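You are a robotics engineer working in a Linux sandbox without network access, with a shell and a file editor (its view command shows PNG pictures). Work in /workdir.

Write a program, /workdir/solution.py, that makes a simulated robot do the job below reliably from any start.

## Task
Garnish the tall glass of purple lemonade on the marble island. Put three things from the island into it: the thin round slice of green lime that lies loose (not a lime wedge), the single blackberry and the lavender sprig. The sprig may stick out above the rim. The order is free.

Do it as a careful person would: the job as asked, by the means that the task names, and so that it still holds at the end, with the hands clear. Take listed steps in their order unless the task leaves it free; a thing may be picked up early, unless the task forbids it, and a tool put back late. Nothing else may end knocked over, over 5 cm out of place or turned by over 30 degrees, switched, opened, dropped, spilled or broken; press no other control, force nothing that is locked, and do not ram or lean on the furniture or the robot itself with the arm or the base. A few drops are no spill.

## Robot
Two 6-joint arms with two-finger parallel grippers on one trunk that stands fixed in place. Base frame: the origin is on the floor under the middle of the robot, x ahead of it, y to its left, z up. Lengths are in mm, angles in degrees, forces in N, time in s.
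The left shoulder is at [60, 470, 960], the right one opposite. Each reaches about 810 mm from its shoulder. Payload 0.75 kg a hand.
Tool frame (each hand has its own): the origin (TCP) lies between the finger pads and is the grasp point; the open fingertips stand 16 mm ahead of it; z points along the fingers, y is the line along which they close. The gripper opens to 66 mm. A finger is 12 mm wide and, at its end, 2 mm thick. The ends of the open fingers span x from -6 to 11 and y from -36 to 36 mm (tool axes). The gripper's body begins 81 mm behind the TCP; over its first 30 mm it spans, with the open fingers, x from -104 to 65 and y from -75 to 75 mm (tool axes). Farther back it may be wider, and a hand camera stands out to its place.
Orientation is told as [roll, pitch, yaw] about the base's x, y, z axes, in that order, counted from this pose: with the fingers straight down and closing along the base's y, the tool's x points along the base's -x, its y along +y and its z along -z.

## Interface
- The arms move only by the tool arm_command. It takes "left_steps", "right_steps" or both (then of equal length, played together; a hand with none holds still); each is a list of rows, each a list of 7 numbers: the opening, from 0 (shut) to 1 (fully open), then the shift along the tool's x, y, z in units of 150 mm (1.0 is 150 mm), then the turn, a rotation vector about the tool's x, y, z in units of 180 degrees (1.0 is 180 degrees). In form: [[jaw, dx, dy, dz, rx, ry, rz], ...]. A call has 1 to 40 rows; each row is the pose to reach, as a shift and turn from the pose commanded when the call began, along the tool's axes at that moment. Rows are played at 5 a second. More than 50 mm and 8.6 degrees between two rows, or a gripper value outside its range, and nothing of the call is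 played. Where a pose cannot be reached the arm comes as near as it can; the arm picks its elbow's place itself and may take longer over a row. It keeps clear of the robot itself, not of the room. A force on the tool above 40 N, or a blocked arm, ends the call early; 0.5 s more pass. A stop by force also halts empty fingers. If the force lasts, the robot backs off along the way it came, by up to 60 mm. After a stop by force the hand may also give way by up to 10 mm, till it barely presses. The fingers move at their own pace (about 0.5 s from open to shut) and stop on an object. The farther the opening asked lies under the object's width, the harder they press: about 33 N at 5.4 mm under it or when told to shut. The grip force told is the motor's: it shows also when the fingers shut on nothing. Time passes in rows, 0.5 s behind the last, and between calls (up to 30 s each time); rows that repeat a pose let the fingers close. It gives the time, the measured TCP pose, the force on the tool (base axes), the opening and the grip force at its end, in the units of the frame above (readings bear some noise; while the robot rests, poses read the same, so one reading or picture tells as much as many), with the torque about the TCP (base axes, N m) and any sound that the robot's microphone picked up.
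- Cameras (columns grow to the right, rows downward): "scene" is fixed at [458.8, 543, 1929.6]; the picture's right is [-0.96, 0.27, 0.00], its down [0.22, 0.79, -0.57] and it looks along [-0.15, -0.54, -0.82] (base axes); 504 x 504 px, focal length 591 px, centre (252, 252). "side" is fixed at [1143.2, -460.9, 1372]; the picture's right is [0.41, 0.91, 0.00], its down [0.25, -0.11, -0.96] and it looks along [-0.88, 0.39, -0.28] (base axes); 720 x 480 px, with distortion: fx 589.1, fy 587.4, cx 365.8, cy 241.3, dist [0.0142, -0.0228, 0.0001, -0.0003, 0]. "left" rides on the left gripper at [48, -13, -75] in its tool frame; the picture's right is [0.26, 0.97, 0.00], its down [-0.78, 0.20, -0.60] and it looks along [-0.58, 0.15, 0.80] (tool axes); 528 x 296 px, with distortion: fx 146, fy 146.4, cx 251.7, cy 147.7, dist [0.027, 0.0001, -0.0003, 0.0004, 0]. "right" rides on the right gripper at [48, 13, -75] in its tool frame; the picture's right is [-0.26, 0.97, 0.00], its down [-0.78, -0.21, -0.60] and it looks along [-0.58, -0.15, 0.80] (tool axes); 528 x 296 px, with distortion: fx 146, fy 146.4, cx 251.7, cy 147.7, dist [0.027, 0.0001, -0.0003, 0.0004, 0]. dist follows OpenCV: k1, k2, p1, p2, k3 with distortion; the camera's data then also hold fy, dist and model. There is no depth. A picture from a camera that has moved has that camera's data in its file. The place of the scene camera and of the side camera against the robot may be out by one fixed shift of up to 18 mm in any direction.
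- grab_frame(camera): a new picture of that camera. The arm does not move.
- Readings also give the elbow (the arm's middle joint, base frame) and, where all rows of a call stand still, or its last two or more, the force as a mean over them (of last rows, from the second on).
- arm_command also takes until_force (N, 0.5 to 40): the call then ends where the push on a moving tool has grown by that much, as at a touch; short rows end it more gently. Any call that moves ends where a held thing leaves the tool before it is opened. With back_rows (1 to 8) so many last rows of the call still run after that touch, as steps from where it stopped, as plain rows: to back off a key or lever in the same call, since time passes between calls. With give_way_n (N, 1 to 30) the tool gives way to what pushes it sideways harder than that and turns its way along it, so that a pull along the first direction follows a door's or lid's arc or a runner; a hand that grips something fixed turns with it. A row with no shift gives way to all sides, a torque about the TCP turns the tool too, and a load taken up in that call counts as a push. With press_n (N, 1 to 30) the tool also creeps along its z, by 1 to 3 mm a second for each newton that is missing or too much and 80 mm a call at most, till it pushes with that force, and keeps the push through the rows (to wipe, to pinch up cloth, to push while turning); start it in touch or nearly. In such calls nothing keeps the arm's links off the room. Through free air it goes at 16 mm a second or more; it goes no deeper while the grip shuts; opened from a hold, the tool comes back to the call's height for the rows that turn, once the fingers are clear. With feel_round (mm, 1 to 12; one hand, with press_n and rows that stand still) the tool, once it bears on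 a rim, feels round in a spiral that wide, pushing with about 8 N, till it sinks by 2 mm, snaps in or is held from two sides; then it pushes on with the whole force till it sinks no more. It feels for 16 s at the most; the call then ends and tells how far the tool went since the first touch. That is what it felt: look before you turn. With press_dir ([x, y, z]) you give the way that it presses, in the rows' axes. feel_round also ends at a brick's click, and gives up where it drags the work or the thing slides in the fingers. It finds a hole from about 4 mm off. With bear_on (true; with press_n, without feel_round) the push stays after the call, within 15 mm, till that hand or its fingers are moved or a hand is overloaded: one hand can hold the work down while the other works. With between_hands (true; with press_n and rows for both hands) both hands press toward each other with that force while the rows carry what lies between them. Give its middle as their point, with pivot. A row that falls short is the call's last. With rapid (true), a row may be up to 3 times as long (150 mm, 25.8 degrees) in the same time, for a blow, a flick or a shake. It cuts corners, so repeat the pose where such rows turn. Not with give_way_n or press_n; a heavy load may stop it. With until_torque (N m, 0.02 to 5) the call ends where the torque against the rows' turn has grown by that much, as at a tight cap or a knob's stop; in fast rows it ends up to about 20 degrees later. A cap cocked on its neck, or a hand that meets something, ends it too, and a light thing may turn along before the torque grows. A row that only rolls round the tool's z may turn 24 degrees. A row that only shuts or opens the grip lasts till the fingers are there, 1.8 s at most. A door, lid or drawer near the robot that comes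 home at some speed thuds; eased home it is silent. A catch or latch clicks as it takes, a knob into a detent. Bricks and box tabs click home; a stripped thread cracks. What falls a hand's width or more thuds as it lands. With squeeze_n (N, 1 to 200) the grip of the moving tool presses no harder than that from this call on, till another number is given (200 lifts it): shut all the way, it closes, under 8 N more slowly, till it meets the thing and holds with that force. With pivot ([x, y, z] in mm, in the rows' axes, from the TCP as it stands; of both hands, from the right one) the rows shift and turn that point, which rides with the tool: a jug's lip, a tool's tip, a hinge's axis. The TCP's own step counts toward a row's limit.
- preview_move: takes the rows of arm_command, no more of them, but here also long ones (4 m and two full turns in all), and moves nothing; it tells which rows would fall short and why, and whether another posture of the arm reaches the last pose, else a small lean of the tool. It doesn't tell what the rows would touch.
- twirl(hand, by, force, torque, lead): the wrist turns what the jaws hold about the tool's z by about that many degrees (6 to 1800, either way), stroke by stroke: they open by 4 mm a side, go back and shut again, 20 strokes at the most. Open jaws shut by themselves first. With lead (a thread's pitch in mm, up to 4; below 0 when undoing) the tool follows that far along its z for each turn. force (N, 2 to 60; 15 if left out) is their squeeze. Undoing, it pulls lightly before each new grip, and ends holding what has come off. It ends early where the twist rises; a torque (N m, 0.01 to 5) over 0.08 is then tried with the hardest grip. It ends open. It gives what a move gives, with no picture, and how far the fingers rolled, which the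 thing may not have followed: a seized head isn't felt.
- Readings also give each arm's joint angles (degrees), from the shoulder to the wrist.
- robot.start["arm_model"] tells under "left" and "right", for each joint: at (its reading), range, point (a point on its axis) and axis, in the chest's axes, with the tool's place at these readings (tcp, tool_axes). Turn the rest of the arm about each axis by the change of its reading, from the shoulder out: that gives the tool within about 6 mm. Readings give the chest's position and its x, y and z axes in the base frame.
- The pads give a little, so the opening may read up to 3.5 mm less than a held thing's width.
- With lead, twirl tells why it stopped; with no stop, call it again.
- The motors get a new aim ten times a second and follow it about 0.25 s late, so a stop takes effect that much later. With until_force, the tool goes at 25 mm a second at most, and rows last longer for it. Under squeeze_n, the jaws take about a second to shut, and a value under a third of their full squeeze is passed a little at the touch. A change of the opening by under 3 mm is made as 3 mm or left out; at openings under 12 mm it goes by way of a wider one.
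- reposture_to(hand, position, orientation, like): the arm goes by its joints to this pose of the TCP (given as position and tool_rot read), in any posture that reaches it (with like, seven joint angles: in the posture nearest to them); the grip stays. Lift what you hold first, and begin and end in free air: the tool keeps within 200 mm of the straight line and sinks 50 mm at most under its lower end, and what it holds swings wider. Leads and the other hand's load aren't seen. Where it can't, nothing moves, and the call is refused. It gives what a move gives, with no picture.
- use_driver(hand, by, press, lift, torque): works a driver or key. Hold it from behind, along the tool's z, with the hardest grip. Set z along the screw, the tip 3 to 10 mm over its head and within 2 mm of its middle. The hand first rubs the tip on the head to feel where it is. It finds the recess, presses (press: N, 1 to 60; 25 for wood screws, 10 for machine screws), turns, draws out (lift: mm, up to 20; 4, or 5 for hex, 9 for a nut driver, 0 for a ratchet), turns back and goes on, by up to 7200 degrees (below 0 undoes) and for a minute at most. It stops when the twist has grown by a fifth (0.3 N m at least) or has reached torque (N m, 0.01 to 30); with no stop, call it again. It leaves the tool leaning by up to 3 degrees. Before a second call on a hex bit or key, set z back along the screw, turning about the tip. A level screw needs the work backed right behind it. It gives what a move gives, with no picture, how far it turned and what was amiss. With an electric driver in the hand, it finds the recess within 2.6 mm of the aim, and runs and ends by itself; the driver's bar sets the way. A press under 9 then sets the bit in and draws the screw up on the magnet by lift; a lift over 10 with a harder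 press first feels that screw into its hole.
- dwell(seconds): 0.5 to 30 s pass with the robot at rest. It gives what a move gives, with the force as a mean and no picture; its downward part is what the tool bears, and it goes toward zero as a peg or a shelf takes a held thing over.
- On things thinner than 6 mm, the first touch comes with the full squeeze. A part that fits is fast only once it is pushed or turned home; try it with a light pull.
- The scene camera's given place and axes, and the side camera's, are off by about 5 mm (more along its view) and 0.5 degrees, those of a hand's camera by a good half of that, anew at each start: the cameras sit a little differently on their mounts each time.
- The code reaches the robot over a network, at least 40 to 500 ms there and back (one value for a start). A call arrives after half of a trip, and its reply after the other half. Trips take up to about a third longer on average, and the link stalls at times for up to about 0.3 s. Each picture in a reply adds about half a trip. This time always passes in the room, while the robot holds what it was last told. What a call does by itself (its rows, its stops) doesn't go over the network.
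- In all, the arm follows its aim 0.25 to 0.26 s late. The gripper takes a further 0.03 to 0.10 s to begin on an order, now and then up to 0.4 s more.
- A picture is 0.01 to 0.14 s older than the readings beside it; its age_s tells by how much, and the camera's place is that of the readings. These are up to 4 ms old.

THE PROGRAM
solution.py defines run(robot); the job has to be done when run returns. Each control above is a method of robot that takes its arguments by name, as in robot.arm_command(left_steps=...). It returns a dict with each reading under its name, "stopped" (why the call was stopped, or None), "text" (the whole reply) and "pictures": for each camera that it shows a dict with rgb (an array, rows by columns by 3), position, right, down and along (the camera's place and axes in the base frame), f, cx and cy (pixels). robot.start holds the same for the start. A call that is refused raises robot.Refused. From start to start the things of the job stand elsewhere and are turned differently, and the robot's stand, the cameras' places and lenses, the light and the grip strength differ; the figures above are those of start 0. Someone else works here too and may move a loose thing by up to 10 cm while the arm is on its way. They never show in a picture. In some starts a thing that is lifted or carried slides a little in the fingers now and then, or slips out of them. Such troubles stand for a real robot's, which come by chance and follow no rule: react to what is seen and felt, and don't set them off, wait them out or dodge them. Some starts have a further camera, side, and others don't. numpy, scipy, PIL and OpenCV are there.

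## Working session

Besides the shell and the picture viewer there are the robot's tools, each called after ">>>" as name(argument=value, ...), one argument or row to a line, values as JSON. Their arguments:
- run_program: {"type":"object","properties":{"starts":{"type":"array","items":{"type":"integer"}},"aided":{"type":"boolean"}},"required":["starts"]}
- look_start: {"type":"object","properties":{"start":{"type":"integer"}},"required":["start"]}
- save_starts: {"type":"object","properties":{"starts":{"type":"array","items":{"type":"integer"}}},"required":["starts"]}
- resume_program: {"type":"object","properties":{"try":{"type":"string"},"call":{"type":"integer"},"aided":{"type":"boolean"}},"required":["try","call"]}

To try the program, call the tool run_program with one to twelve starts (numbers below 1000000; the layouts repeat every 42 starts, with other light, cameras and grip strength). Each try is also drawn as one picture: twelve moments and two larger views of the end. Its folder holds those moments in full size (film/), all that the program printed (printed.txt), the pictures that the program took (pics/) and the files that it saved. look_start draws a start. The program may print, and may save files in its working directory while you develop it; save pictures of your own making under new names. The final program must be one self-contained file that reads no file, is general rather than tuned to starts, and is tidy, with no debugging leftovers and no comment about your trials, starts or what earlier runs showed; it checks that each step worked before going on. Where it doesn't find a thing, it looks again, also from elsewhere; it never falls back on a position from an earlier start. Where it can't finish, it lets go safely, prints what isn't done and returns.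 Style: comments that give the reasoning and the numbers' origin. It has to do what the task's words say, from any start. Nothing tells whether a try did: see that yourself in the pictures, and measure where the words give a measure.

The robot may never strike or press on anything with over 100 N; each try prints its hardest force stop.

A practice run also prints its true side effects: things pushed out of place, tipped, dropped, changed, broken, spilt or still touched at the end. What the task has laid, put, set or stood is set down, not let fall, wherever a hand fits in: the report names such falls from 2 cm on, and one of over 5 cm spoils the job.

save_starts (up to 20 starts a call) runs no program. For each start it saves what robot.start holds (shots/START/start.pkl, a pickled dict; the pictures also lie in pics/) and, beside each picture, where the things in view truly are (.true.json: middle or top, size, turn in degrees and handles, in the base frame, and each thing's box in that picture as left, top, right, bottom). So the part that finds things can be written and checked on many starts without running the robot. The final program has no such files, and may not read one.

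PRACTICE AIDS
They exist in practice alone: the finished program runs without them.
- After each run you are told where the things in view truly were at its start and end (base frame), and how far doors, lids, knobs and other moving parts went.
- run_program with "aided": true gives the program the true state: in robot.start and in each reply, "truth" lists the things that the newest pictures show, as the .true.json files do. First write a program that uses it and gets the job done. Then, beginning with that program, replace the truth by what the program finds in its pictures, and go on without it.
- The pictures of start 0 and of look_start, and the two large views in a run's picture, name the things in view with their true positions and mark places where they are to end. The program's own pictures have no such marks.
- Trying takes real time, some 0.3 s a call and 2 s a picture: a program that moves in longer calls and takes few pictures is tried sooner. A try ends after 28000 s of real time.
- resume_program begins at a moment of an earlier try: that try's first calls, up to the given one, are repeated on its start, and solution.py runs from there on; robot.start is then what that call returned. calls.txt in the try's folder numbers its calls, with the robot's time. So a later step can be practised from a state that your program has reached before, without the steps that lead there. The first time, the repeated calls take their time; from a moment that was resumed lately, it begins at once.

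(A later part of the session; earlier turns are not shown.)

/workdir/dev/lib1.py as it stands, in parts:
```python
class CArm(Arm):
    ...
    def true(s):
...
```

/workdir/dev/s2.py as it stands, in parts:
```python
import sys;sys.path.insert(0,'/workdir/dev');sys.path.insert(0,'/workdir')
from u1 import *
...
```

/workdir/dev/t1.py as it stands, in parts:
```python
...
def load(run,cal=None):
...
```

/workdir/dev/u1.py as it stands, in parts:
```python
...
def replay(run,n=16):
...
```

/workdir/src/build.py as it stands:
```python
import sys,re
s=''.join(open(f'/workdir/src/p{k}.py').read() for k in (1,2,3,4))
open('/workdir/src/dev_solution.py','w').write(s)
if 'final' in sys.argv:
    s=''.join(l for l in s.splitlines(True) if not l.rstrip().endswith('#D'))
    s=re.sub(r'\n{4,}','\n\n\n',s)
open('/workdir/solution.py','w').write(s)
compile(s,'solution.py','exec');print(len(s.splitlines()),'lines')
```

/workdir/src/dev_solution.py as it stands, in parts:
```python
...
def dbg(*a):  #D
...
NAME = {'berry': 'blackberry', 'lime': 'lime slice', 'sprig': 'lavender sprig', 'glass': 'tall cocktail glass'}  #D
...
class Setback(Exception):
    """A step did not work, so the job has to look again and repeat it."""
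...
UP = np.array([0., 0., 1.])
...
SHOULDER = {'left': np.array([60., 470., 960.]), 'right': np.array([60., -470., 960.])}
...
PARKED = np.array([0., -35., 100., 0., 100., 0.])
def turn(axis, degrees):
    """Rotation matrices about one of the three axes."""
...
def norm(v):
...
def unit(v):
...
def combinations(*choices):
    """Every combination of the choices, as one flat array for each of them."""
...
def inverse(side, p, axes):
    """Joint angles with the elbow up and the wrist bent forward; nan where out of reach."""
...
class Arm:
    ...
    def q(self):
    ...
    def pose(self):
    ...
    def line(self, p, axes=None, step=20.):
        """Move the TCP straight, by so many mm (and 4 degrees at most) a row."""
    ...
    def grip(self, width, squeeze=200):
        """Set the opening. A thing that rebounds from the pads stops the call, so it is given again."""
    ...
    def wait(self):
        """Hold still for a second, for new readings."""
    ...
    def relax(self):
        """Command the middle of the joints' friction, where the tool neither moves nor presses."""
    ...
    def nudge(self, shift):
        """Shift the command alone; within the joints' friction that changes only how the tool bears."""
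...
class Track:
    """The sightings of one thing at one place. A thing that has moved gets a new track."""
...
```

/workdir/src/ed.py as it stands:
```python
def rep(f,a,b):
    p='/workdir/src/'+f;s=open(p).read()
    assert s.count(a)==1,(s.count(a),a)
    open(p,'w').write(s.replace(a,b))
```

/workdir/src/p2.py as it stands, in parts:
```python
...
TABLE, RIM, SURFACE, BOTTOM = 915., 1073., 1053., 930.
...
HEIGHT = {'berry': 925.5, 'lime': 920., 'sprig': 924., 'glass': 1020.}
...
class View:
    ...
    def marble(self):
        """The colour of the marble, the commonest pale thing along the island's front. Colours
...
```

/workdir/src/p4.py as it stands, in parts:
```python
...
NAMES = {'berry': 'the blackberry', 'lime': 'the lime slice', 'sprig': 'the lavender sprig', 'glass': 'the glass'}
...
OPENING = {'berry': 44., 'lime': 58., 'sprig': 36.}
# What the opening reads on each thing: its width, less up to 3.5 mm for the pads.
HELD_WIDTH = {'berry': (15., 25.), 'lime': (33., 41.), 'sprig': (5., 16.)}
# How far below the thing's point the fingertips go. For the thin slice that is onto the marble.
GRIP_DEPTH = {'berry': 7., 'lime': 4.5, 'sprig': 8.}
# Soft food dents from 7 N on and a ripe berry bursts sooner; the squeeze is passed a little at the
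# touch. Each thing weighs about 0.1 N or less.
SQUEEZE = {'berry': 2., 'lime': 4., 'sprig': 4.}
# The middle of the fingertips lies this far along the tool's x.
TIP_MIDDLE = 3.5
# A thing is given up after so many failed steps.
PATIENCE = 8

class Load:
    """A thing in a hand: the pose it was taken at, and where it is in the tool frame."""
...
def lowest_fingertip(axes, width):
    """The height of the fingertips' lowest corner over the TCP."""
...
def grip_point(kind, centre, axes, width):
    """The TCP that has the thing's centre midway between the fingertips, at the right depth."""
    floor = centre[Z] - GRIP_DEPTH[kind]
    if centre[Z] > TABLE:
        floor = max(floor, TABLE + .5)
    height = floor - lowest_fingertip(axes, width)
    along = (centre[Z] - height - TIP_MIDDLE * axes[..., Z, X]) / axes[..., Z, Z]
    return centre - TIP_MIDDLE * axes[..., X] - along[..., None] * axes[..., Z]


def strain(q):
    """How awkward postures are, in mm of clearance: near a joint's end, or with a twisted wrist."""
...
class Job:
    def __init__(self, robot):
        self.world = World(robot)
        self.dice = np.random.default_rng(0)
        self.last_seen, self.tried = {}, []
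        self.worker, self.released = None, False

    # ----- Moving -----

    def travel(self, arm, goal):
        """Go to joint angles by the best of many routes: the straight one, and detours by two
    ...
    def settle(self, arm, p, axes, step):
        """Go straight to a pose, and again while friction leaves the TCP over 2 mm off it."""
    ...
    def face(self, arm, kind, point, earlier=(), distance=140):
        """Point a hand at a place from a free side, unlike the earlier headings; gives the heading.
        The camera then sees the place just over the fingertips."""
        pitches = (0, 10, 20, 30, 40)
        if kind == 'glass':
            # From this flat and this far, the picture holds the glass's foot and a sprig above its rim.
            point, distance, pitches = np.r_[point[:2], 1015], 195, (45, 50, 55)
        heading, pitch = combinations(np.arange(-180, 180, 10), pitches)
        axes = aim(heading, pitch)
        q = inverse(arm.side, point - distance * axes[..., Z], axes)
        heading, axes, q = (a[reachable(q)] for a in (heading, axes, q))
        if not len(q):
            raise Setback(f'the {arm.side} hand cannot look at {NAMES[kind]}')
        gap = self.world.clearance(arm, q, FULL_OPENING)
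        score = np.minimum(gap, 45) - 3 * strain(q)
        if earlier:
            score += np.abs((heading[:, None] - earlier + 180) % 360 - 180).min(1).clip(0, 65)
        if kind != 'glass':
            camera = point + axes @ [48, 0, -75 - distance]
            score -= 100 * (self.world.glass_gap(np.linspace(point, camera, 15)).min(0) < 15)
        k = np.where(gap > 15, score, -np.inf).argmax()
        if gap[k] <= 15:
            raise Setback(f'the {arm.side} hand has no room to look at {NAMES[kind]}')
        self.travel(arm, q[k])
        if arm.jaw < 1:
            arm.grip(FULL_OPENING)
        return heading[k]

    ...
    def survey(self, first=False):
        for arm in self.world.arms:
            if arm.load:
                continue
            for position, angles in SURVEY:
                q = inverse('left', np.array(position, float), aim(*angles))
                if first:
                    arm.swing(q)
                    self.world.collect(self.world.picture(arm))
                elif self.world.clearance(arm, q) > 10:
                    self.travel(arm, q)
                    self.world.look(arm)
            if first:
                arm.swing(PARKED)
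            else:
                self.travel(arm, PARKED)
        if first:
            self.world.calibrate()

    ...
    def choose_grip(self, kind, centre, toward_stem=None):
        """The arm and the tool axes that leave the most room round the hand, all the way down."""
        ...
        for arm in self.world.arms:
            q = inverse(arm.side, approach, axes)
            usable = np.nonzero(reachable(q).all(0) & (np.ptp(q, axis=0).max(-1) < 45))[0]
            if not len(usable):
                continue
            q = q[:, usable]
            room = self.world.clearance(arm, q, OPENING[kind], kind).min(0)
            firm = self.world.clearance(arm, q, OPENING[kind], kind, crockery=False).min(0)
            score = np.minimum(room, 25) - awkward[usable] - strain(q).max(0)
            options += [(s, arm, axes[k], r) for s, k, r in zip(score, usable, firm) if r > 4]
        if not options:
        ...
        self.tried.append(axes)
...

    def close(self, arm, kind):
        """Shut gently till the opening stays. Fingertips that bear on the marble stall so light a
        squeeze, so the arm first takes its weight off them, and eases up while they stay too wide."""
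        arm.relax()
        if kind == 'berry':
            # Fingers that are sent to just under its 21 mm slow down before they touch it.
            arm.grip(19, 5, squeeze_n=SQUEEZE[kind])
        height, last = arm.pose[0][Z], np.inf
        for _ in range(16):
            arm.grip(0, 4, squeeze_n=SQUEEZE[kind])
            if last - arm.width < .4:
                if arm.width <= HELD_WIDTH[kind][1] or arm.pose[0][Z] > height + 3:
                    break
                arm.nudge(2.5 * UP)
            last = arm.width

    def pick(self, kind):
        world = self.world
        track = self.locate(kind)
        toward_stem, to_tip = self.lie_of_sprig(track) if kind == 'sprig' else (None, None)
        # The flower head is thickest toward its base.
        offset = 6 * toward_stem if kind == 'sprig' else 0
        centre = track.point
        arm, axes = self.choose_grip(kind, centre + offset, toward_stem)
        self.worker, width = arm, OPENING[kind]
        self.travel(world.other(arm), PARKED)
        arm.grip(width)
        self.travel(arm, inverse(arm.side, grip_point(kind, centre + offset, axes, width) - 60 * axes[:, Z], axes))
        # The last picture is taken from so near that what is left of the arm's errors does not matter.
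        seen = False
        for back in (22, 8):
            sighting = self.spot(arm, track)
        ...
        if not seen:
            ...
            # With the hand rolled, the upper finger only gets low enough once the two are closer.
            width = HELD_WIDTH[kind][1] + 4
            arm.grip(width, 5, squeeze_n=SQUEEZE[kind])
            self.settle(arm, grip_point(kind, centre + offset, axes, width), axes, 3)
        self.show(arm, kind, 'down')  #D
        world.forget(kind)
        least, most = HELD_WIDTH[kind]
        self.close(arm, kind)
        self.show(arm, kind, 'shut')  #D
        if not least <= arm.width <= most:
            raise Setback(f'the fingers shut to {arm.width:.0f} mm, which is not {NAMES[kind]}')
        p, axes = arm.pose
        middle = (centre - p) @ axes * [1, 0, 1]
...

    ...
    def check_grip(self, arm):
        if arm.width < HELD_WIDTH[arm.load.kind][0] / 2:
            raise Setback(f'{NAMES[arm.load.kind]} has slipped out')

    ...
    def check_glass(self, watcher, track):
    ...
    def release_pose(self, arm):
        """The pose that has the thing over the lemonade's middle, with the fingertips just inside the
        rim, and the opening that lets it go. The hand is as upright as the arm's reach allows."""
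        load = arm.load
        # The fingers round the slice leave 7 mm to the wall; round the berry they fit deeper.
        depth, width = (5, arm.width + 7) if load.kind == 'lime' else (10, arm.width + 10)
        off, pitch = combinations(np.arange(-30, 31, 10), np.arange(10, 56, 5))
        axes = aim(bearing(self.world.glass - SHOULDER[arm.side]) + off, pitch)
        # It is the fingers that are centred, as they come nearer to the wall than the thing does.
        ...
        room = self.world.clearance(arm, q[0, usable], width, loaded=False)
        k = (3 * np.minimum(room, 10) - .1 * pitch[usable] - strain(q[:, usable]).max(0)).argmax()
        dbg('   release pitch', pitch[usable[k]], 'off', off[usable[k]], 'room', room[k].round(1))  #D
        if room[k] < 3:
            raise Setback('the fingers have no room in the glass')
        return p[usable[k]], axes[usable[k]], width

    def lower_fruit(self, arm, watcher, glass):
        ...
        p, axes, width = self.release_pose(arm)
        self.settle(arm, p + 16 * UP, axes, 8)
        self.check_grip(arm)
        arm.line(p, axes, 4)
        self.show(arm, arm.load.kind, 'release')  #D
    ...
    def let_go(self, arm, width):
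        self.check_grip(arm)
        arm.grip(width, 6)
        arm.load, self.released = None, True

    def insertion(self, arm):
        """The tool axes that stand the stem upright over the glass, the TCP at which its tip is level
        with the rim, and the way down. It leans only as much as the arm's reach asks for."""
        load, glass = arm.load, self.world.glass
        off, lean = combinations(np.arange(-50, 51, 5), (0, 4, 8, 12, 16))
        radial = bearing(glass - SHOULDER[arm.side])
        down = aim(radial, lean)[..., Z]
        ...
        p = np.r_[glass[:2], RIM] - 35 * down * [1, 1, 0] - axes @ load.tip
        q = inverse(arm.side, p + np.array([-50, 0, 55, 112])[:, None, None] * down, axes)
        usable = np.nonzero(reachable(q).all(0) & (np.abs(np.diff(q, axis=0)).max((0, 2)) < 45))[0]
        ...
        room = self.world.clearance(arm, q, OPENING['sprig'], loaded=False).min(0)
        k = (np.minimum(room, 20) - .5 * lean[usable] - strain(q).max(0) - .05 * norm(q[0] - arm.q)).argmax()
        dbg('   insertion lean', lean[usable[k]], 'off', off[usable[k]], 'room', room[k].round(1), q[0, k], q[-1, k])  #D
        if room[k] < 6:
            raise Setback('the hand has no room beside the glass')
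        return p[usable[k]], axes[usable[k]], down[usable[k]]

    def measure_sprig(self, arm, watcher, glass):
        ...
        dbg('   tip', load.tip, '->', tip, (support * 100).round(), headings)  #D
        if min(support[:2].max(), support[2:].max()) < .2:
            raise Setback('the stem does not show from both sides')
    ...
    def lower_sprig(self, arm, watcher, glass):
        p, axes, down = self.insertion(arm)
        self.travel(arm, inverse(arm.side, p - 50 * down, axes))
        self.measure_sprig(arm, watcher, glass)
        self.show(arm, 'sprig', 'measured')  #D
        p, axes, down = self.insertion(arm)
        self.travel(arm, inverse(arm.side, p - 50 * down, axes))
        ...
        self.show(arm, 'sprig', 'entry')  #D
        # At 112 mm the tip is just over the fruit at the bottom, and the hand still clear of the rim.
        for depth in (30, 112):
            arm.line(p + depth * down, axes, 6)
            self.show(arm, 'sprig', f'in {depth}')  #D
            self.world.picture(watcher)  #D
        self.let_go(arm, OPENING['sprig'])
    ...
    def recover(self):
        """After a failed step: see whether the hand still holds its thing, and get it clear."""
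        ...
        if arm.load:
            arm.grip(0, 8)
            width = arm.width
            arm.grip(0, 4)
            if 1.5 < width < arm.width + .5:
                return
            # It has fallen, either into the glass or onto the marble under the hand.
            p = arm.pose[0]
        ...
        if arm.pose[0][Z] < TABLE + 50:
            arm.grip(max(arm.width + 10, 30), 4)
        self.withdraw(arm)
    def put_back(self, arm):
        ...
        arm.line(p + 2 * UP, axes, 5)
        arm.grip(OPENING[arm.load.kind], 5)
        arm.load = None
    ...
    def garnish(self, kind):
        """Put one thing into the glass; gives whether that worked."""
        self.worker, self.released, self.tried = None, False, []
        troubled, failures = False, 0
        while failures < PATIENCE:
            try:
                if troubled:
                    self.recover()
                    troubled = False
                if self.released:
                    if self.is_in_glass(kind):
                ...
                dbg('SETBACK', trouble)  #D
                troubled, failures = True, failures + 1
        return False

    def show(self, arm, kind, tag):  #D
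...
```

```bash
cd /workdir/src; cat > /tmp/e3.py <<'E'
import sys; sys.path.insert(0,'/workdir/src')
from ed import rep
rep('p4.py', '''# What the opening reads on each thing: its width, less up to 3.5 mm for the pads.
HELD_WIDTH = {'berry': (15., 25.), 'lime': (33., 41.), 'sprig': (5., 16.)}
# How far below the thing's point the fingertips go. For the thin slice that is onto the marble.
GRIP_DEPTH = {'berry': 7., 'lime': 4.5, 'sprig': 8.}
# Soft food dents from 7 N on and a ripe berry bursts sooner; the squeeze is passed a little at the
# touch. Each thing weighs about 0.1 N or less.
SQUEEZE = {'berry': 2., 'lime': 4., 'sprig': 4.}
# The middle of the fingertips lies this far along the tool's x.
''', '''# How far below the thing's point the fingertips go. For the thin slice that is onto the marble.
GRIP_DEPTH = {'berry': 7., 'lime': 5.5, 'sprig': 8.}
# The fingertips are 11 mm wide, and their middle lies this far along the tool's x.
''')
rep('p4.py', '''        floor = max(floor, TABLE + .5)
    height = floor - lowest_fingertip(axes, width)
    along = (centre[Z] - height - TIP_MIDDLE * axes[..., Z, X]) / axes[..., Z, Z]
    return centre - TIP_MIDDLE * axes[..., X] - along[..., None] * axes[..., Z]
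''', '''        floor = max(floor, TABLE - .5)
    height = floor - lowest_fingertip(axes, width)
    # Of a slanting fingertip only the lower corner gets well down the side of the thin slice.
    across = TIP_MIDDLE - 5.5 * axes[..., Z, X] * (kind == 'lime')
    along = (centre[Z] - height - across * axes[..., Z, X]) / axes[..., Z, Z]
    return centre - across[..., None] * axes[..., X] - along[..., None] * axes[..., Z]
''')
s=open('p4.py').read()
a=s.index('    def close(self, arm, kind):'); b=s.index('    def pick(self, kind):')
s=s[:a]+'''    def close(self, arm, kind):
        """Grip gently. Each thing weighs 0.1 N or less, and a squeeze that is set by force overshoots
        at the touch by more than a berry bears. So the fruit are held by the opening, at about 2 N
        for each mm that it lies under their width. The opening changes by 3 mm or more at a time."""
        if kind == 'berry':
            # It is 21 to 24 mm wide, as it happens to lie.
            for width in np.arange(22.5, 17, -.7):
                arm.grip(width + 3.5)
                arm.grip(width)
                if arm.force > 1.3:
                    break
        elif kind == 'lime':
            for width in (43, 39.7, 36.4):
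                arm.grip(width)
        else:
            # The flower head is tougher, and so uneven that the fingers have to follow it. They would
            # stall on the marble at so light a squeeze, so the arm eases up while they stay too wide.
            arm.grip(20)
            arm.relax()
            height, last = arm.pose[0][Z], np.inf
            for _ in range(16):
                arm.grip(0, squeeze=4)
                if last - arm.width < .4:
                    if arm.width < 16 or arm.pose[0][Z] > height + 3:
                        break
                    arm.nudge(2.5 * UP)
                last = arm.width
        if not arm.holds or (kind == 'sprig' and not 5 < arm.width < 16):
            raise Setback(f'the fingers have not got hold of {NAMES[kind]}')

'''+s[b:]
open('p4.py','w').write(s)
rep('p4.py', '''            width = HELD_WIDTH[kind][1] + 4
            arm.grip(width, 5, squeeze_n=SQUEEZE[kind])
            self.settle(arm, grip_point(kind, centre + offset, axes, width), axes, 3)
''', '''            arm.grip(20)
            self.settle(arm, grip_point(kind, centre + offset, axes, 20), axes, 3)
''')
rep('p4.py', '''        least, most = HELD_WIDTH[kind]
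        self.close(arm, kind)
        self.show(arm, kind, 'shut')  #D
        if not least <= arm.width <= most:
            raise Setback(f'the fingers shut to {arm.width:.0f} mm, which is not {NAMES[kind]}')
''', '''        self.close(arm, kind)
        self.show(arm, kind, 'shut')  #D
''')
rep('p4.py', '''        if arm.width < HELD_WIDTH[arm.load.kind][0] / 2:
''', '''        if not arm.holds:
''')
rep('p4.py', '''        # The fingers round the slice leave 7 mm to the wall; round the berry they fit deeper.
        depth, width = (5, arm.width + 7) if load.kind == 'lime' else (10, arm.width + 10)
        off, pitch = combinations(np.arange(-30, 31, 10), np.arange(10, 56, 5))
''', '''        width = arm.width + 8
        off, pitch, depth = combinations(np.arange(-30, 31, 10), np.arange(10, 76, 5), (10, 7, 4, 1, -2, -5))
''')
rep('p4.py', '''        k = (3 * np.minimum(room, 10) - .1 * pitch[usable] - strain(q[:, usable]).max(0)).argmax()
        dbg('   release pitch', pitch[usable[k]], 'off', off[usable[k]], 'room', room[k].round(1))  #D
''', '''        k = (3 * np.minimum(room, 7) + (depth - .1 * pitch)[usable] - strain(q[:, usable]).max(0)).argmax()
        dbg('   release pitch', pitch[usable[k]], 'off', off[usable[k]], 'depth', depth[usable[k]], 'room', room[k].round(1))  #D
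''')
rep('p4.py', '''        load = arm.load
        width = arm.width + 8
''', '''        width = arm.width + 8
''')
rep('p4.py', '''        self.settle(arm, p + 16 * UP, axes, 8)
        self.check_grip(arm)
''', '''        self.settle(arm, p + 20 * UP, axes, 8)
        self.check_grip(arm)
        self.check_glass(watcher, glass)
''')
rep('p4.py', "        arm.grip(width, 6)\n        arm.load, self.released", "        arm.grip(width)\n        arm.wait()\n        arm.load, self.released")
rep('p4.py', '''            arm.grip(0, 8)
            width = arm.width
            arm.grip(0, 4)
            if 1.5 < width < arm.width + .5:
                return
''', '''            # So light a grip is near the reading's noise, so it gets three chances to show.
            for _ in range(3):
                arm.wait()
                if arm.holds:
                    return
''')
rep('p4.py', "arm.grip(max(arm.width + 10, 30), 4)", "arm.grip(max(arm.width + 10, 30))")
rep('p4.py', "arm.grip(OPENING[arm.load.kind], 5)", "arm.grip(OPENING[arm.load.kind])")
rep('p4.py', "        if min(support[:2].max(), support[2:].max()) < .2:", "        if min(support[:2].max(), support[2:].max()) < .15:")
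E
python3 /tmp/e3.py && python3 build.py && cd .. && cat > dev/r1.py <<'E'
import sys;sys.path.insert(0,'/workdir/dev');sys.path.insert(0,'/workdir')
from u1 import *
J,L,T=replay('/workdir/runs/016_start3');W=J.world;W.tracks=[]
for a in W.arms: a.errors=np.zeros(12);a.read=PARKED.copy()
a=W.arms[0]
last=lambda:open('dbg.txt').read().splitlines()[-1]
for gx,gy in ((396,78),(396,-22),(446,-22),(496,-22),(546,78),(546,28),(546,-22),(546,-78),(596,-22),(596,-122)):
    W.glass=W.island=np.array([gx,gy,1020.]);o=[round(norm((W.glass-SHOULDER['left'])[:2]))]
    for kind,w in (('berry',19),('lime',36.5)):
        a.load=Load(kind,None,np.array([3,0,10.]));a.width=w
        try: J.release_pose(a);o.append(last()[11:])
        except Setback as e:o.append(str(e))
    for tip in ([170,40,40],[-170,-30,40],[-150,0,90]):
        a.load=Load('sprig',None,np.array([3,0,8.]),np.array(tip,float));a.width=10
        try: J.insertion(a);o.append(last()[13:].split('[')[0])
        except Setback as e:o.append(str(e))
    print((gx,gy),o)
E
python3 dev/r1.py
```

```text
1323 lines
(396, 78) [516, 'pitch 15.0 off 0.0 depth 10.0 room 10.0', 'pitch 15.0 off 0.0 depth 4.0 room 7.2', 'lean 0.0 off -25.0 room 44.1 ', 'lean 0.0 off 35.0 room 49.3 ', 'lean 0.0 off -30.0 room 53.1 ']
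(396, -22) [596, 'pitch 35.0 off 0.0 depth 7.0 room 8.6', 'pitch 35.0 off 0.0 depth 1.0 room 7.5', 'lean 0.0 off -25.0 room 44.1 ', 'lean 0.0 off 30.0 room 49.3 ', 'lean 8.0 off -30.0 room 53.3 ']
(446, -22) [625, 'pitch 40.0 off 0.0 depth 7.0 room 6.8', 'pitch 40.0 off 0.0 depth 1.0 room 7.0', 'lean 0.0 off 25.0 room 44.1 ', 'lean 0.0 off 25.0 room 49.3 ', 'lean 12.0 off -30.0 room 52.8 ']
(496, -22) [657, 'pitch 50.0 off 0.0 depth 4.0 room 6.0', 'pitch 50.0 off 0.0 depth -2.0 room 8.1', 'lean 4.0 off 25.0 room 42.2 ', 'lean 4.0 off 25.0 room 47.3 ', 'lean 16.0 off -30.0 room 51.4 ']
(546, 78) [624, 'pitch 40.0 off 0.0 depth 7.0 room 6.8', 'pitch 40.0 off 0.0 depth 1.0 room 7.0', 'lean 0.0 off 25.0 room 44.1 ', 'lean 0.0 off 25.0 room 49.3 ', 'lean 12.0 off -30.0 room 52.8 ']
(546, 28) [657, 'pitch 50.0 off 0.0 depth 4.0 room 6.0', 'pitch 50.0 off 0.0 depth -2.0 room 8.1', 'lean 4.0 off 25.0 room 42.2 ', 'lean 4.0 off 25.0 room 47.3 ', 'lean 16.0 off -30.0 room 51.4 ']
(546, -22) [692, 'pitch 55.0 off 0.0 depth 1.0 room 7.0', 'pitch 55.0 off 0.0 depth -2.0 room 7.4', 'lean 8.0 off 25.0 room 40.8 ', 'lean 8.0 off 25.0 room 45.9 ', 'lean 16.0 off -20.0 room 52.5 ']
(546, -78) [732, 'the fingers have no room in the glass', 'pitch 65.0 off 0.0 depth -5.0 room 7.6', 'lean 16.0 off -25.0 room 41.9 ', 'lean 16.0 off 25.0 room 43.7 ', 'the sprig cannot be stood over the glass']
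(596, -22) [728, 'pitch 65.0 off 0.0 depth -2.0 room 6.0', 'pitch 65.0 off 0.0 depth -5.0 room 7.6', 'lean 16.0 off -25.0 room 41.9 ', 'lean 16.0 off 25.0 room 43.7 ', 'the sprig cannot be stood over the glass']
(596, -122) [799, 'the glass is out of reach', 'the glass is out of reach', 'the sprig cannot be stood over the glass', 'the sprig cannot be stood over the glass', 'the sprig cannot be stood over the glass']
```

```bash
cd /workdir/src; cat > /tmp/e4.py <<'E'
import sys; sys.path.insert(0,'/workdir/src')
from ed import rep
rep('p4.py', '''        k = (3 * np.minimum(room, 7) + (depth - .1 * pitch)[usable] - strain(q[:, usable]).max(0)).argmax()
''', '''        score = 3 * np.minimum(room, 6) + (depth - .1 * pitch)[usable] - strain(q[:, usable]).max(0)
        k = np.where(room > 3, score, -np.inf).argmax()
''')
rep('p4.py', "        if room[k] < 3:\n            raise Setback('the fingers have no room", "        if room[k] <= 3:\n            raise Setback('the fingers have no room")
rep('p4.py', '''            score = np.minimum(room, 25) - awkward[usable] - strain(q).max(0)
''', '''            # With the glass over 620 mm from the shoulder the hand has to lie ever flatter to reach it.
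            stretch = max(norm((self.world.glass - SHOULDER[arm.side])[:2]) - 620, 0)
            score = np.minimum(room, 25) - awkward[usable] - strain(q).max(0) - (stretch / 25) ** 2
''')
E
python3 /tmp/e4.py && python3 build.py && cd .. && cat > dev/r2.py <<'E'
import sys;sys.path.insert(0,'/workdir/dev');sys.path.insert(0,'/workdir')
from u1 import *
import json
J,L,T=replay('/workdir/runs/016_start3');W=J.world
for a in W.arms: a.errors=np.zeros(12);a.read=PARKED.copy()
last=lambda:open('dbg.txt').read().splitlines()[-1].split()
class S: quality=2
for n in range(42):
    fs=glob.glob(f'/workdir/shots/{n}/pics/*.true.json')
    if not fs: continue
    T={}
    for f in fs:
        d=json.load(open(f));T.update({t['name']:t for t in (d if isinstance(d,list) else d.get('things',d))})
    W.glass=W.island=np.r_[T[NAME['glass']]['centre'][:2],1020.];W.tracks=[];P={}
    for k in ('berry','lime','sprig'):
        t=Track(k);t.sightings=[S];c=np.array(T[NAME[k]]['centre'],float);F=turn(2,T[NAME[k]]['yaw'])
        t.point=np.r_[c[:2],HEIGHT[k]] if k!='sprig' else np.r_[(c+F@[70,1,0])[:2],927];W.tracks.append(t);P[k]=t
    o=[n,W.glass[:2].astype(int).tolist()]
    for k in P:
        J.tried=[];c=P[k].point;way=F@unit(np.array([-.89,.39,-.24])) if k=='sprig' else None
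        try:
            a,axes=J.choose_grip(k,c+(6*way if k=='sprig' else 0),way);l=last()
            s=f"{k[0]}:{a.side[0]} rm{float(l[5]):.0f} tilt{np.degrees(np.arccos(-axes[2,2])):.0f} far{norm((W.glass-SHOULDER[a.side])[:2]):.0f}"
            mid=np.array([3,0,9.]);a.width={'berry':19,'lime':36.5,'sprig':10}[k]
            a.load=Load(k,None,mid,None if way is None else mid+(F@[-167,19,-10])@axes)
            if k=='sprig': J.insertion(a);s+=' lean'+last()[2]
            else: J.release_pose(a);s+=' d'+last()[6]
        except Setback as e: s+=' !!'+str(e)
        for a in W.arms:a.load=None
        P[k].there=False;o.append(s)
    print(*o,sep=' | ')
E
python3 dev/r2.py
```

```text
1326 lines
0 | [446, -22] | b:l rm72 tilt15 far625 d7.0 | l:l rm31 tilt30 far625 d4.0 | s:r rm71 tilt14 far591 lean0.0
1 | [446, 28] | b:l rm23 tilt38 far587 d10.0 | l:l rm68 tilt15 far587 d7.0 | s:r rm65 tilt14 far630 lean0.0
2 | [446, 28] | b:l rm25 tilt30 far587 d10.0 | l:l rm68 tilt15 far587 d7.0 | s:r rm59 tilt24 far630 lean0.0
3 | [496, 78] | b:l rm33 tilt8 far586 d10.0 | l:l rm29 tilt23 far586 d7.0 | s:r rm71 tilt14 far700 lean0.0
4 | [446, 28] | b:l rm38 tilt8 far587 d10.0 | l:l rm68 tilt15 far587 d7.0 | s:r rm71 tilt14 far630 lean0.0
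5 | [396, 28] | b:l rm72 tilt15 far555 d10.0 | l:l rm34 tilt8 far555 d7.0 | s:r rm71 tilt14 far601 lean0.0
6 | [446, 78] | b:l rm26 tilt23 far550 d10.0 | l:l rm77 tilt8 far550 d7.0 | s:r rm48 tilt24 far670 lean0.0
7 | [446, 28] | b:l rm88 tilt0 far587 d10.0 | l:l rm24 tilt23 far587 d7.0 | s:r rm59 tilt24 far630 lean0.0
8 | [446, 28] | b:l rm72 tilt15 far587 d10.0 | l:l rm24 tilt23 far587 d7.0 | s:r rm71 tilt14 far630 lean0.0
9 | [446, -22] | b:l rm36 tilt23 far625 d7.0 | l:l rm68 tilt15 far625 d4.0 | s:r rm71 tilt14 far591 lean0.0
10 | [546, 28] | b:l rm72 tilt15 far657 d4.0 | l:l rm29 tilt15 far657 d1.0 | s:r rm71 tilt14 far696 lean0.0
11 | [496, -22] | b:l rm75 tilt8 far657 d4.0 | l:l rm68 tilt15 far657 d1.0 | s:r rm30 tilt25 far625 lean0.0
13 | [496, -22] | b:l rm25 tilt8 far657 d4.0 | l:l rm77 tilt8 far657 d1.0 | s:r rm59 tilt24 far625 lean0.0
14 | [496, -22] | b:l rm81 tilt8 far657 d4.0 | l:l rm27 tilt15 far657 d1.0 | s:r rm70 tilt16 far625 lean0.0
15 | [446, 28] | b:l rm69 tilt8 far587 d10.0 | l:l rm25 tilt30 far587 d7.0 | s:r rm71 tilt14 far630 lean0.0
16 | [446, 28] | b:l rm62 tilt8 far587 d10.0 | l:l rm26 tilt30 far587 d7.0 | s:r rm71 tilt14 far630 lean0.0
17 | [396, -22] | b:l rm24 tilt15 far596 d10.0 | l:l rm77 tilt8 far596 d4.0 | s:r rm31 tilt24 far560 lean0.0
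18 | [396, 78] | b:l rm81 tilt8 far516 d10.0 | l:l rm32 tilt23 far516 d10.0 | s:r rm43 tilt31 far643 lean0.0
19 | [396, -22] | b:l rm26 tilt30 far596 d10.0 | l:l rm25 tilt8 far596 d4.0 | s:r rm49 tilt14 far560 lean0.0
20 | [496, 78] | b:l rm46 tilt8 far586 d10.0 | l:l rm77 tilt8 far586 d7.0 | s:r rm71 tilt14 far700 lean0.0
21 | [496, 28] | b:l rm29 tilt30 far621 d7.0 | l:l rm29 tilt30 far621 d4.0 | s:r rm56 tilt14 far662 lean0.0
22 | [496, -22] | b:r rm9 tilt45 far625 d7.0 | l:r rm31 tilt30 far625 d4.0 | s:r rm24 tilt35 far625 lean0.0
23 | [446, 28] | b:l rm30 tilt8 far587 d10.0 | l:l rm58 tilt23 far587 d7.0 | s:r rm67 tilt14 far630 lean0.0
24 | [396, 78] | b:l rm25 tilt8 far516 d10.0 | l:l rm68 tilt15 far516 d10.0 | s:r rm73 tilt14 far643 lean0.0
25 | [496, -22] | b:l rm24 tilt15 far657 d4.0 | l:l rm68 tilt15 far657 d1.0 | s:r rm43 tilt34 far625 !!the hand has no room beside the glass
26 | [446, 28] | b:l rm72 tilt15 far587 d10.0 | l:l rm21 tilt45 far587 d7.0 | s:r rm71 tilt14 far630 lean0.0
27 | [396, 78] | b:l rm72 tilt15 far516 d10.0 | l:l rm29 tilt23 far516 d10.0 | s:r rm21 tilt31 far643 lean0.0
28 | [446, 78] | b:l rm81 tilt8 far550 d10.0 | l:l rm29 tilt38 far550 d7.0 | s:r rm71 tilt14 far670 lean0.0
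29 | [496, 28] | b:l rm81 tilt8 far621 d7.0 | l:l rm28 tilt30 far621 d4.0 | s:r rm71 tilt14 far662 lean0.0
30 | [446, -22] | b:l rm88 tilt0 far625 d7.0 | l:l rm30 tilt30 far625 d4.0 | s:r rm71 tilt14 far591 lean0.0
31 | [446, 78] | b:l rm60 tilt15 far550 d10.0 | l:l rm68 tilt15 far550 d7.0 | s:r rm24 tilt31 far670 lean0.0
32 | [446, 28] | b:l rm62 tilt8 far587 d10.0 | l:l rm68 tilt15 far587 d7.0 | s:r rm67 tilt20 far630 lean0.0
33 | [396, 28] | b:l rm72 tilt15 far555 d10.0 | l:l rm34 tilt8 far555 d7.0 | s:r rm73 tilt14 far601 lean0.0
34 | [446, -22] | b:l rm66 tilt8 far625 d7.0 | l:l rm57 tilt8 far625 d4.0 | s:r rm71 tilt14 far591 lean0.0
35 | [446, 78] | b:l rm36 tilt8 far550 d10.0 | l:l rm27 tilt15 far550 d7.0 | s:r rm71 tilt14 far670 lean0.0
36 | [396, 78] | b:l rm14 tilt30 far516 d10.0 | l:l rm26 tilt15 far516 d10.0 | s:r rm71 tilt14 far643 lean0.0
37 | [396, 78] | b:l rm28 tilt30 far516 d10.0 | l:l rm32 tilt8 far516 d10.0 | s:r rm45 tilt25 far643 lean0.0
38 | [496, 78] | b:l rm66 tilt8 far586 d10.0 | l:l rm68 tilt15 far586 d7.0 | s:r rm73 tilt14 far700 lean0.0
39 | [446, 78] | b:l rm52 tilt8 far550 d10.0 | l:l rm28 tilt30 far550 d7.0 | s:r rm71 tilt14 far670 lean0.0
```

```bash
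cd /workdir; sed -e 's/for n in range(42)/for n in [25]/' dev/r2.py > dev/r3.py; cat >> dev/r3.py <<'E'
print(open('dbg.txt').read().splitlines()[-2:], (mid+(F@[-167,19,-10])@axes))
E
python3 dev/r3.py
```

```text
25 | [496, -22] | b:l rm24 tilt15 far657 d4.0 | l:l rm68 tilt15 far657 d1.0 | s:r rm43 tilt34 far625 !!the hand has no room beside the glass
['   grip right score 20.8 room 43.4 z [ 50.4  23.9 -83. ] x [-75.  -35.5 -55.7]', '   insertion lean 0.0 off 50.0 room 3.7 [ 29.2  39.1  46.5 124.3  68.1 -75.8] [ 29.2  45.5  66.2 129.6  84.  -97.3]'] [141.9 -49.6 -72.2]
```

```bash
cd /workdir/src; cat > /tmp/e5.py <<'E'
import sys; sys.path.insert(0,'/workdir/src')
from ed import rep
rep('p4.py', '''        with the rim, and the way down. It leans only as much as the arm's reach asks for."""
        load, glass = arm.load, self.world.glass
        off, lean = combinations(np.arange(-50, 51, 5), (0, 4, 8, 12, 16))
''', '''        with the rim, the way down, and how deep to go. At 112 mm the tip is just over the fruit at the
        bottom. The stem leans, or stops short of that, only where reach or room ask for it."""
        load, glass = arm.load, self.world.glass
        off, lean, depth = combinations(np.arange(-50, 51, 5), np.arange(-12, 17, 4), (112, 100, 88))
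''')
rep('p4.py', "p + np.array([-50, 0, 55, 112])[:, None, None] * down, axes)", "p + np.linspace(-50, depth, 4)[..., None] * down, axes)")
rep('p4.py', '''        k = (np.minimum(room, 20) - .5 * lean[usable] - strain(q).max(0) - .05 * norm(q[0] - arm.q)).argmax()
        dbg('   insertion lean', lean[usable[k]], 'off', off[usable[k]], 'room', room[k].round(1), q[0, k], q[-1, k])  #D
        if room[k] < 6:
            raise Setback('the hand has no room beside the glass')
        return p[usable[k]], axes[usable[k]], down[usable[k]]
''', '''        score = np.minimum(room, 20) + (depth - np.abs(lean))[usable] / 2 - strain(q).max(0) - norm(q[0] - arm.q) / 20
        k = np.where(room > 8, score, -np.inf).argmax()
        dbg('   insertion lean', lean[usable[k]], 'off', off[usable[k]], 'depth', depth[usable[k]], 'room', room[k].round(1), q[0, k], q[-1, k])  #D
        if room[k] <= 8:
            raise Setback('the hand has no room beside the glass')
        return (each[usable[k]] for each in (p, axes, down, depth))
''')
rep('p4.py', '''        p, axes, down = self.insertion(arm)
        self.travel(arm, inverse(arm.side, p - 50 * down, axes))
        self.measure''', '''        p, axes, down, _ = self.insertion(arm)
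        self.travel(arm, inverse(arm.side, p - 50 * down, axes))
        self.measure''')
rep('p4.py', '''        p, axes, down = self.insertion(arm)
        self.travel(arm, inverse(arm.side, p - 50 * down, axes))
        self.check_glass(watcher, glass)
        self.settle(arm, p - 15 * down, axes, 10)
''', '''        p, axes, down, depth = self.insertion(arm)
        self.travel(arm, inverse(arm.side, p - 50 * down, axes))
        self.settle(arm, p - 15 * down, axes, 10)
        self.check_glass(watcher, glass)
''')
rep('p4.py', '''        # At 112 mm the tip is just over the fruit at the bottom, and the hand still clear of the rim.
        for depth in (30, 112):
            arm.line(p + depth * down, axes, 6)
            self.show(arm, 'sprig', f'in {depth}')  #D
''', '''        for stage in (30, depth):
            arm.line(p + stage * down, axes, 6)
            self.show(arm, 'sprig', f'in {stage}')  #D
''')
# variation after failures, and putting back
rep('p4.py', '''        score = np.minimum(gap, 45) - 3 * strain(q)
''', '''        # After a failure chance has a say, so that the same misleading view does not come up again.
        score = np.minimum(gap, 45) - 3 * strain(q) + self.dice.normal(0, min(3 * self.failures, 12), len(q))
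''')
rep('p4.py', '''        self.worker, self.released = None, False

''', '''        self.worker, self.released, self.failures, self.surveys = None, False, 0, 0

''')
rep('p4.py', '''        for arm in self.world.arms:
            if not arm.load:
                self.travel(arm, PARKED)
        self.survey()
''', '''        # The survey's poses are always the same, so more than two would show nothing new.
        self.surveys += 1
        if self.surveys <= 2:
            for arm in self.world.arms:
                if not arm.load:
                    self.travel(arm, PARKED)
            self.survey()
''')
rep('p4.py', '''        self.worker, self.released, self.tried = None, False, []
        troubled, failures = False, 0
        while failures < PATIENCE:
            try:
                if troubled:
                    self.recover()
                    troubled = False
''', '''        self.worker, self.released, self.failures, self.surveys, self.tried = None, False, 0, 0, []
        troubled, fruitless = False, 0
        while self.failures < PATIENCE:
            try:
                if troubled:
                    self.recover()
                    troubled = False
                    # If a thing will not go in with one grip, it may with another.
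                    fruitless = fruitless + 1 if self.worker and self.worker.load else 0
                    if fruitless > 2:
                        self.put_back(self.worker)
                        fruitless = 0
''')
rep('p4.py', "                troubled, failures = True, failures + 1\n", "                troubled = True\n                self.failures += 1\n")
rep('p4.py', "PATIENCE = 8", "PATIENCE = 10")
E
python3 /tmp/e5.py && python3 build.py && cd .. && python3 dev/r3.py
```

```text
1337 lines
25 | [496, -22] | b:l rm24 tilt15 far657 d4.0 | l:l rm68 tilt15 far657 d1.0 | s:r rm43 tilt34 far625 !!the hand has no room beside the glass
['   grip right score 20.8 room 43.4 z [ 50.4  23.9 -83. ] x [-75.  -35.5 -55.7]', '   insertion lean -12.0 off -50.0 depth 112.0 room 4.6 [  60.5   45.3   30.4 -111.1   57.3  102.2] [  61.4   38.9   72.9 -125.2   75.8  136.4]'] [141.9 -49.6 -72.2]
```

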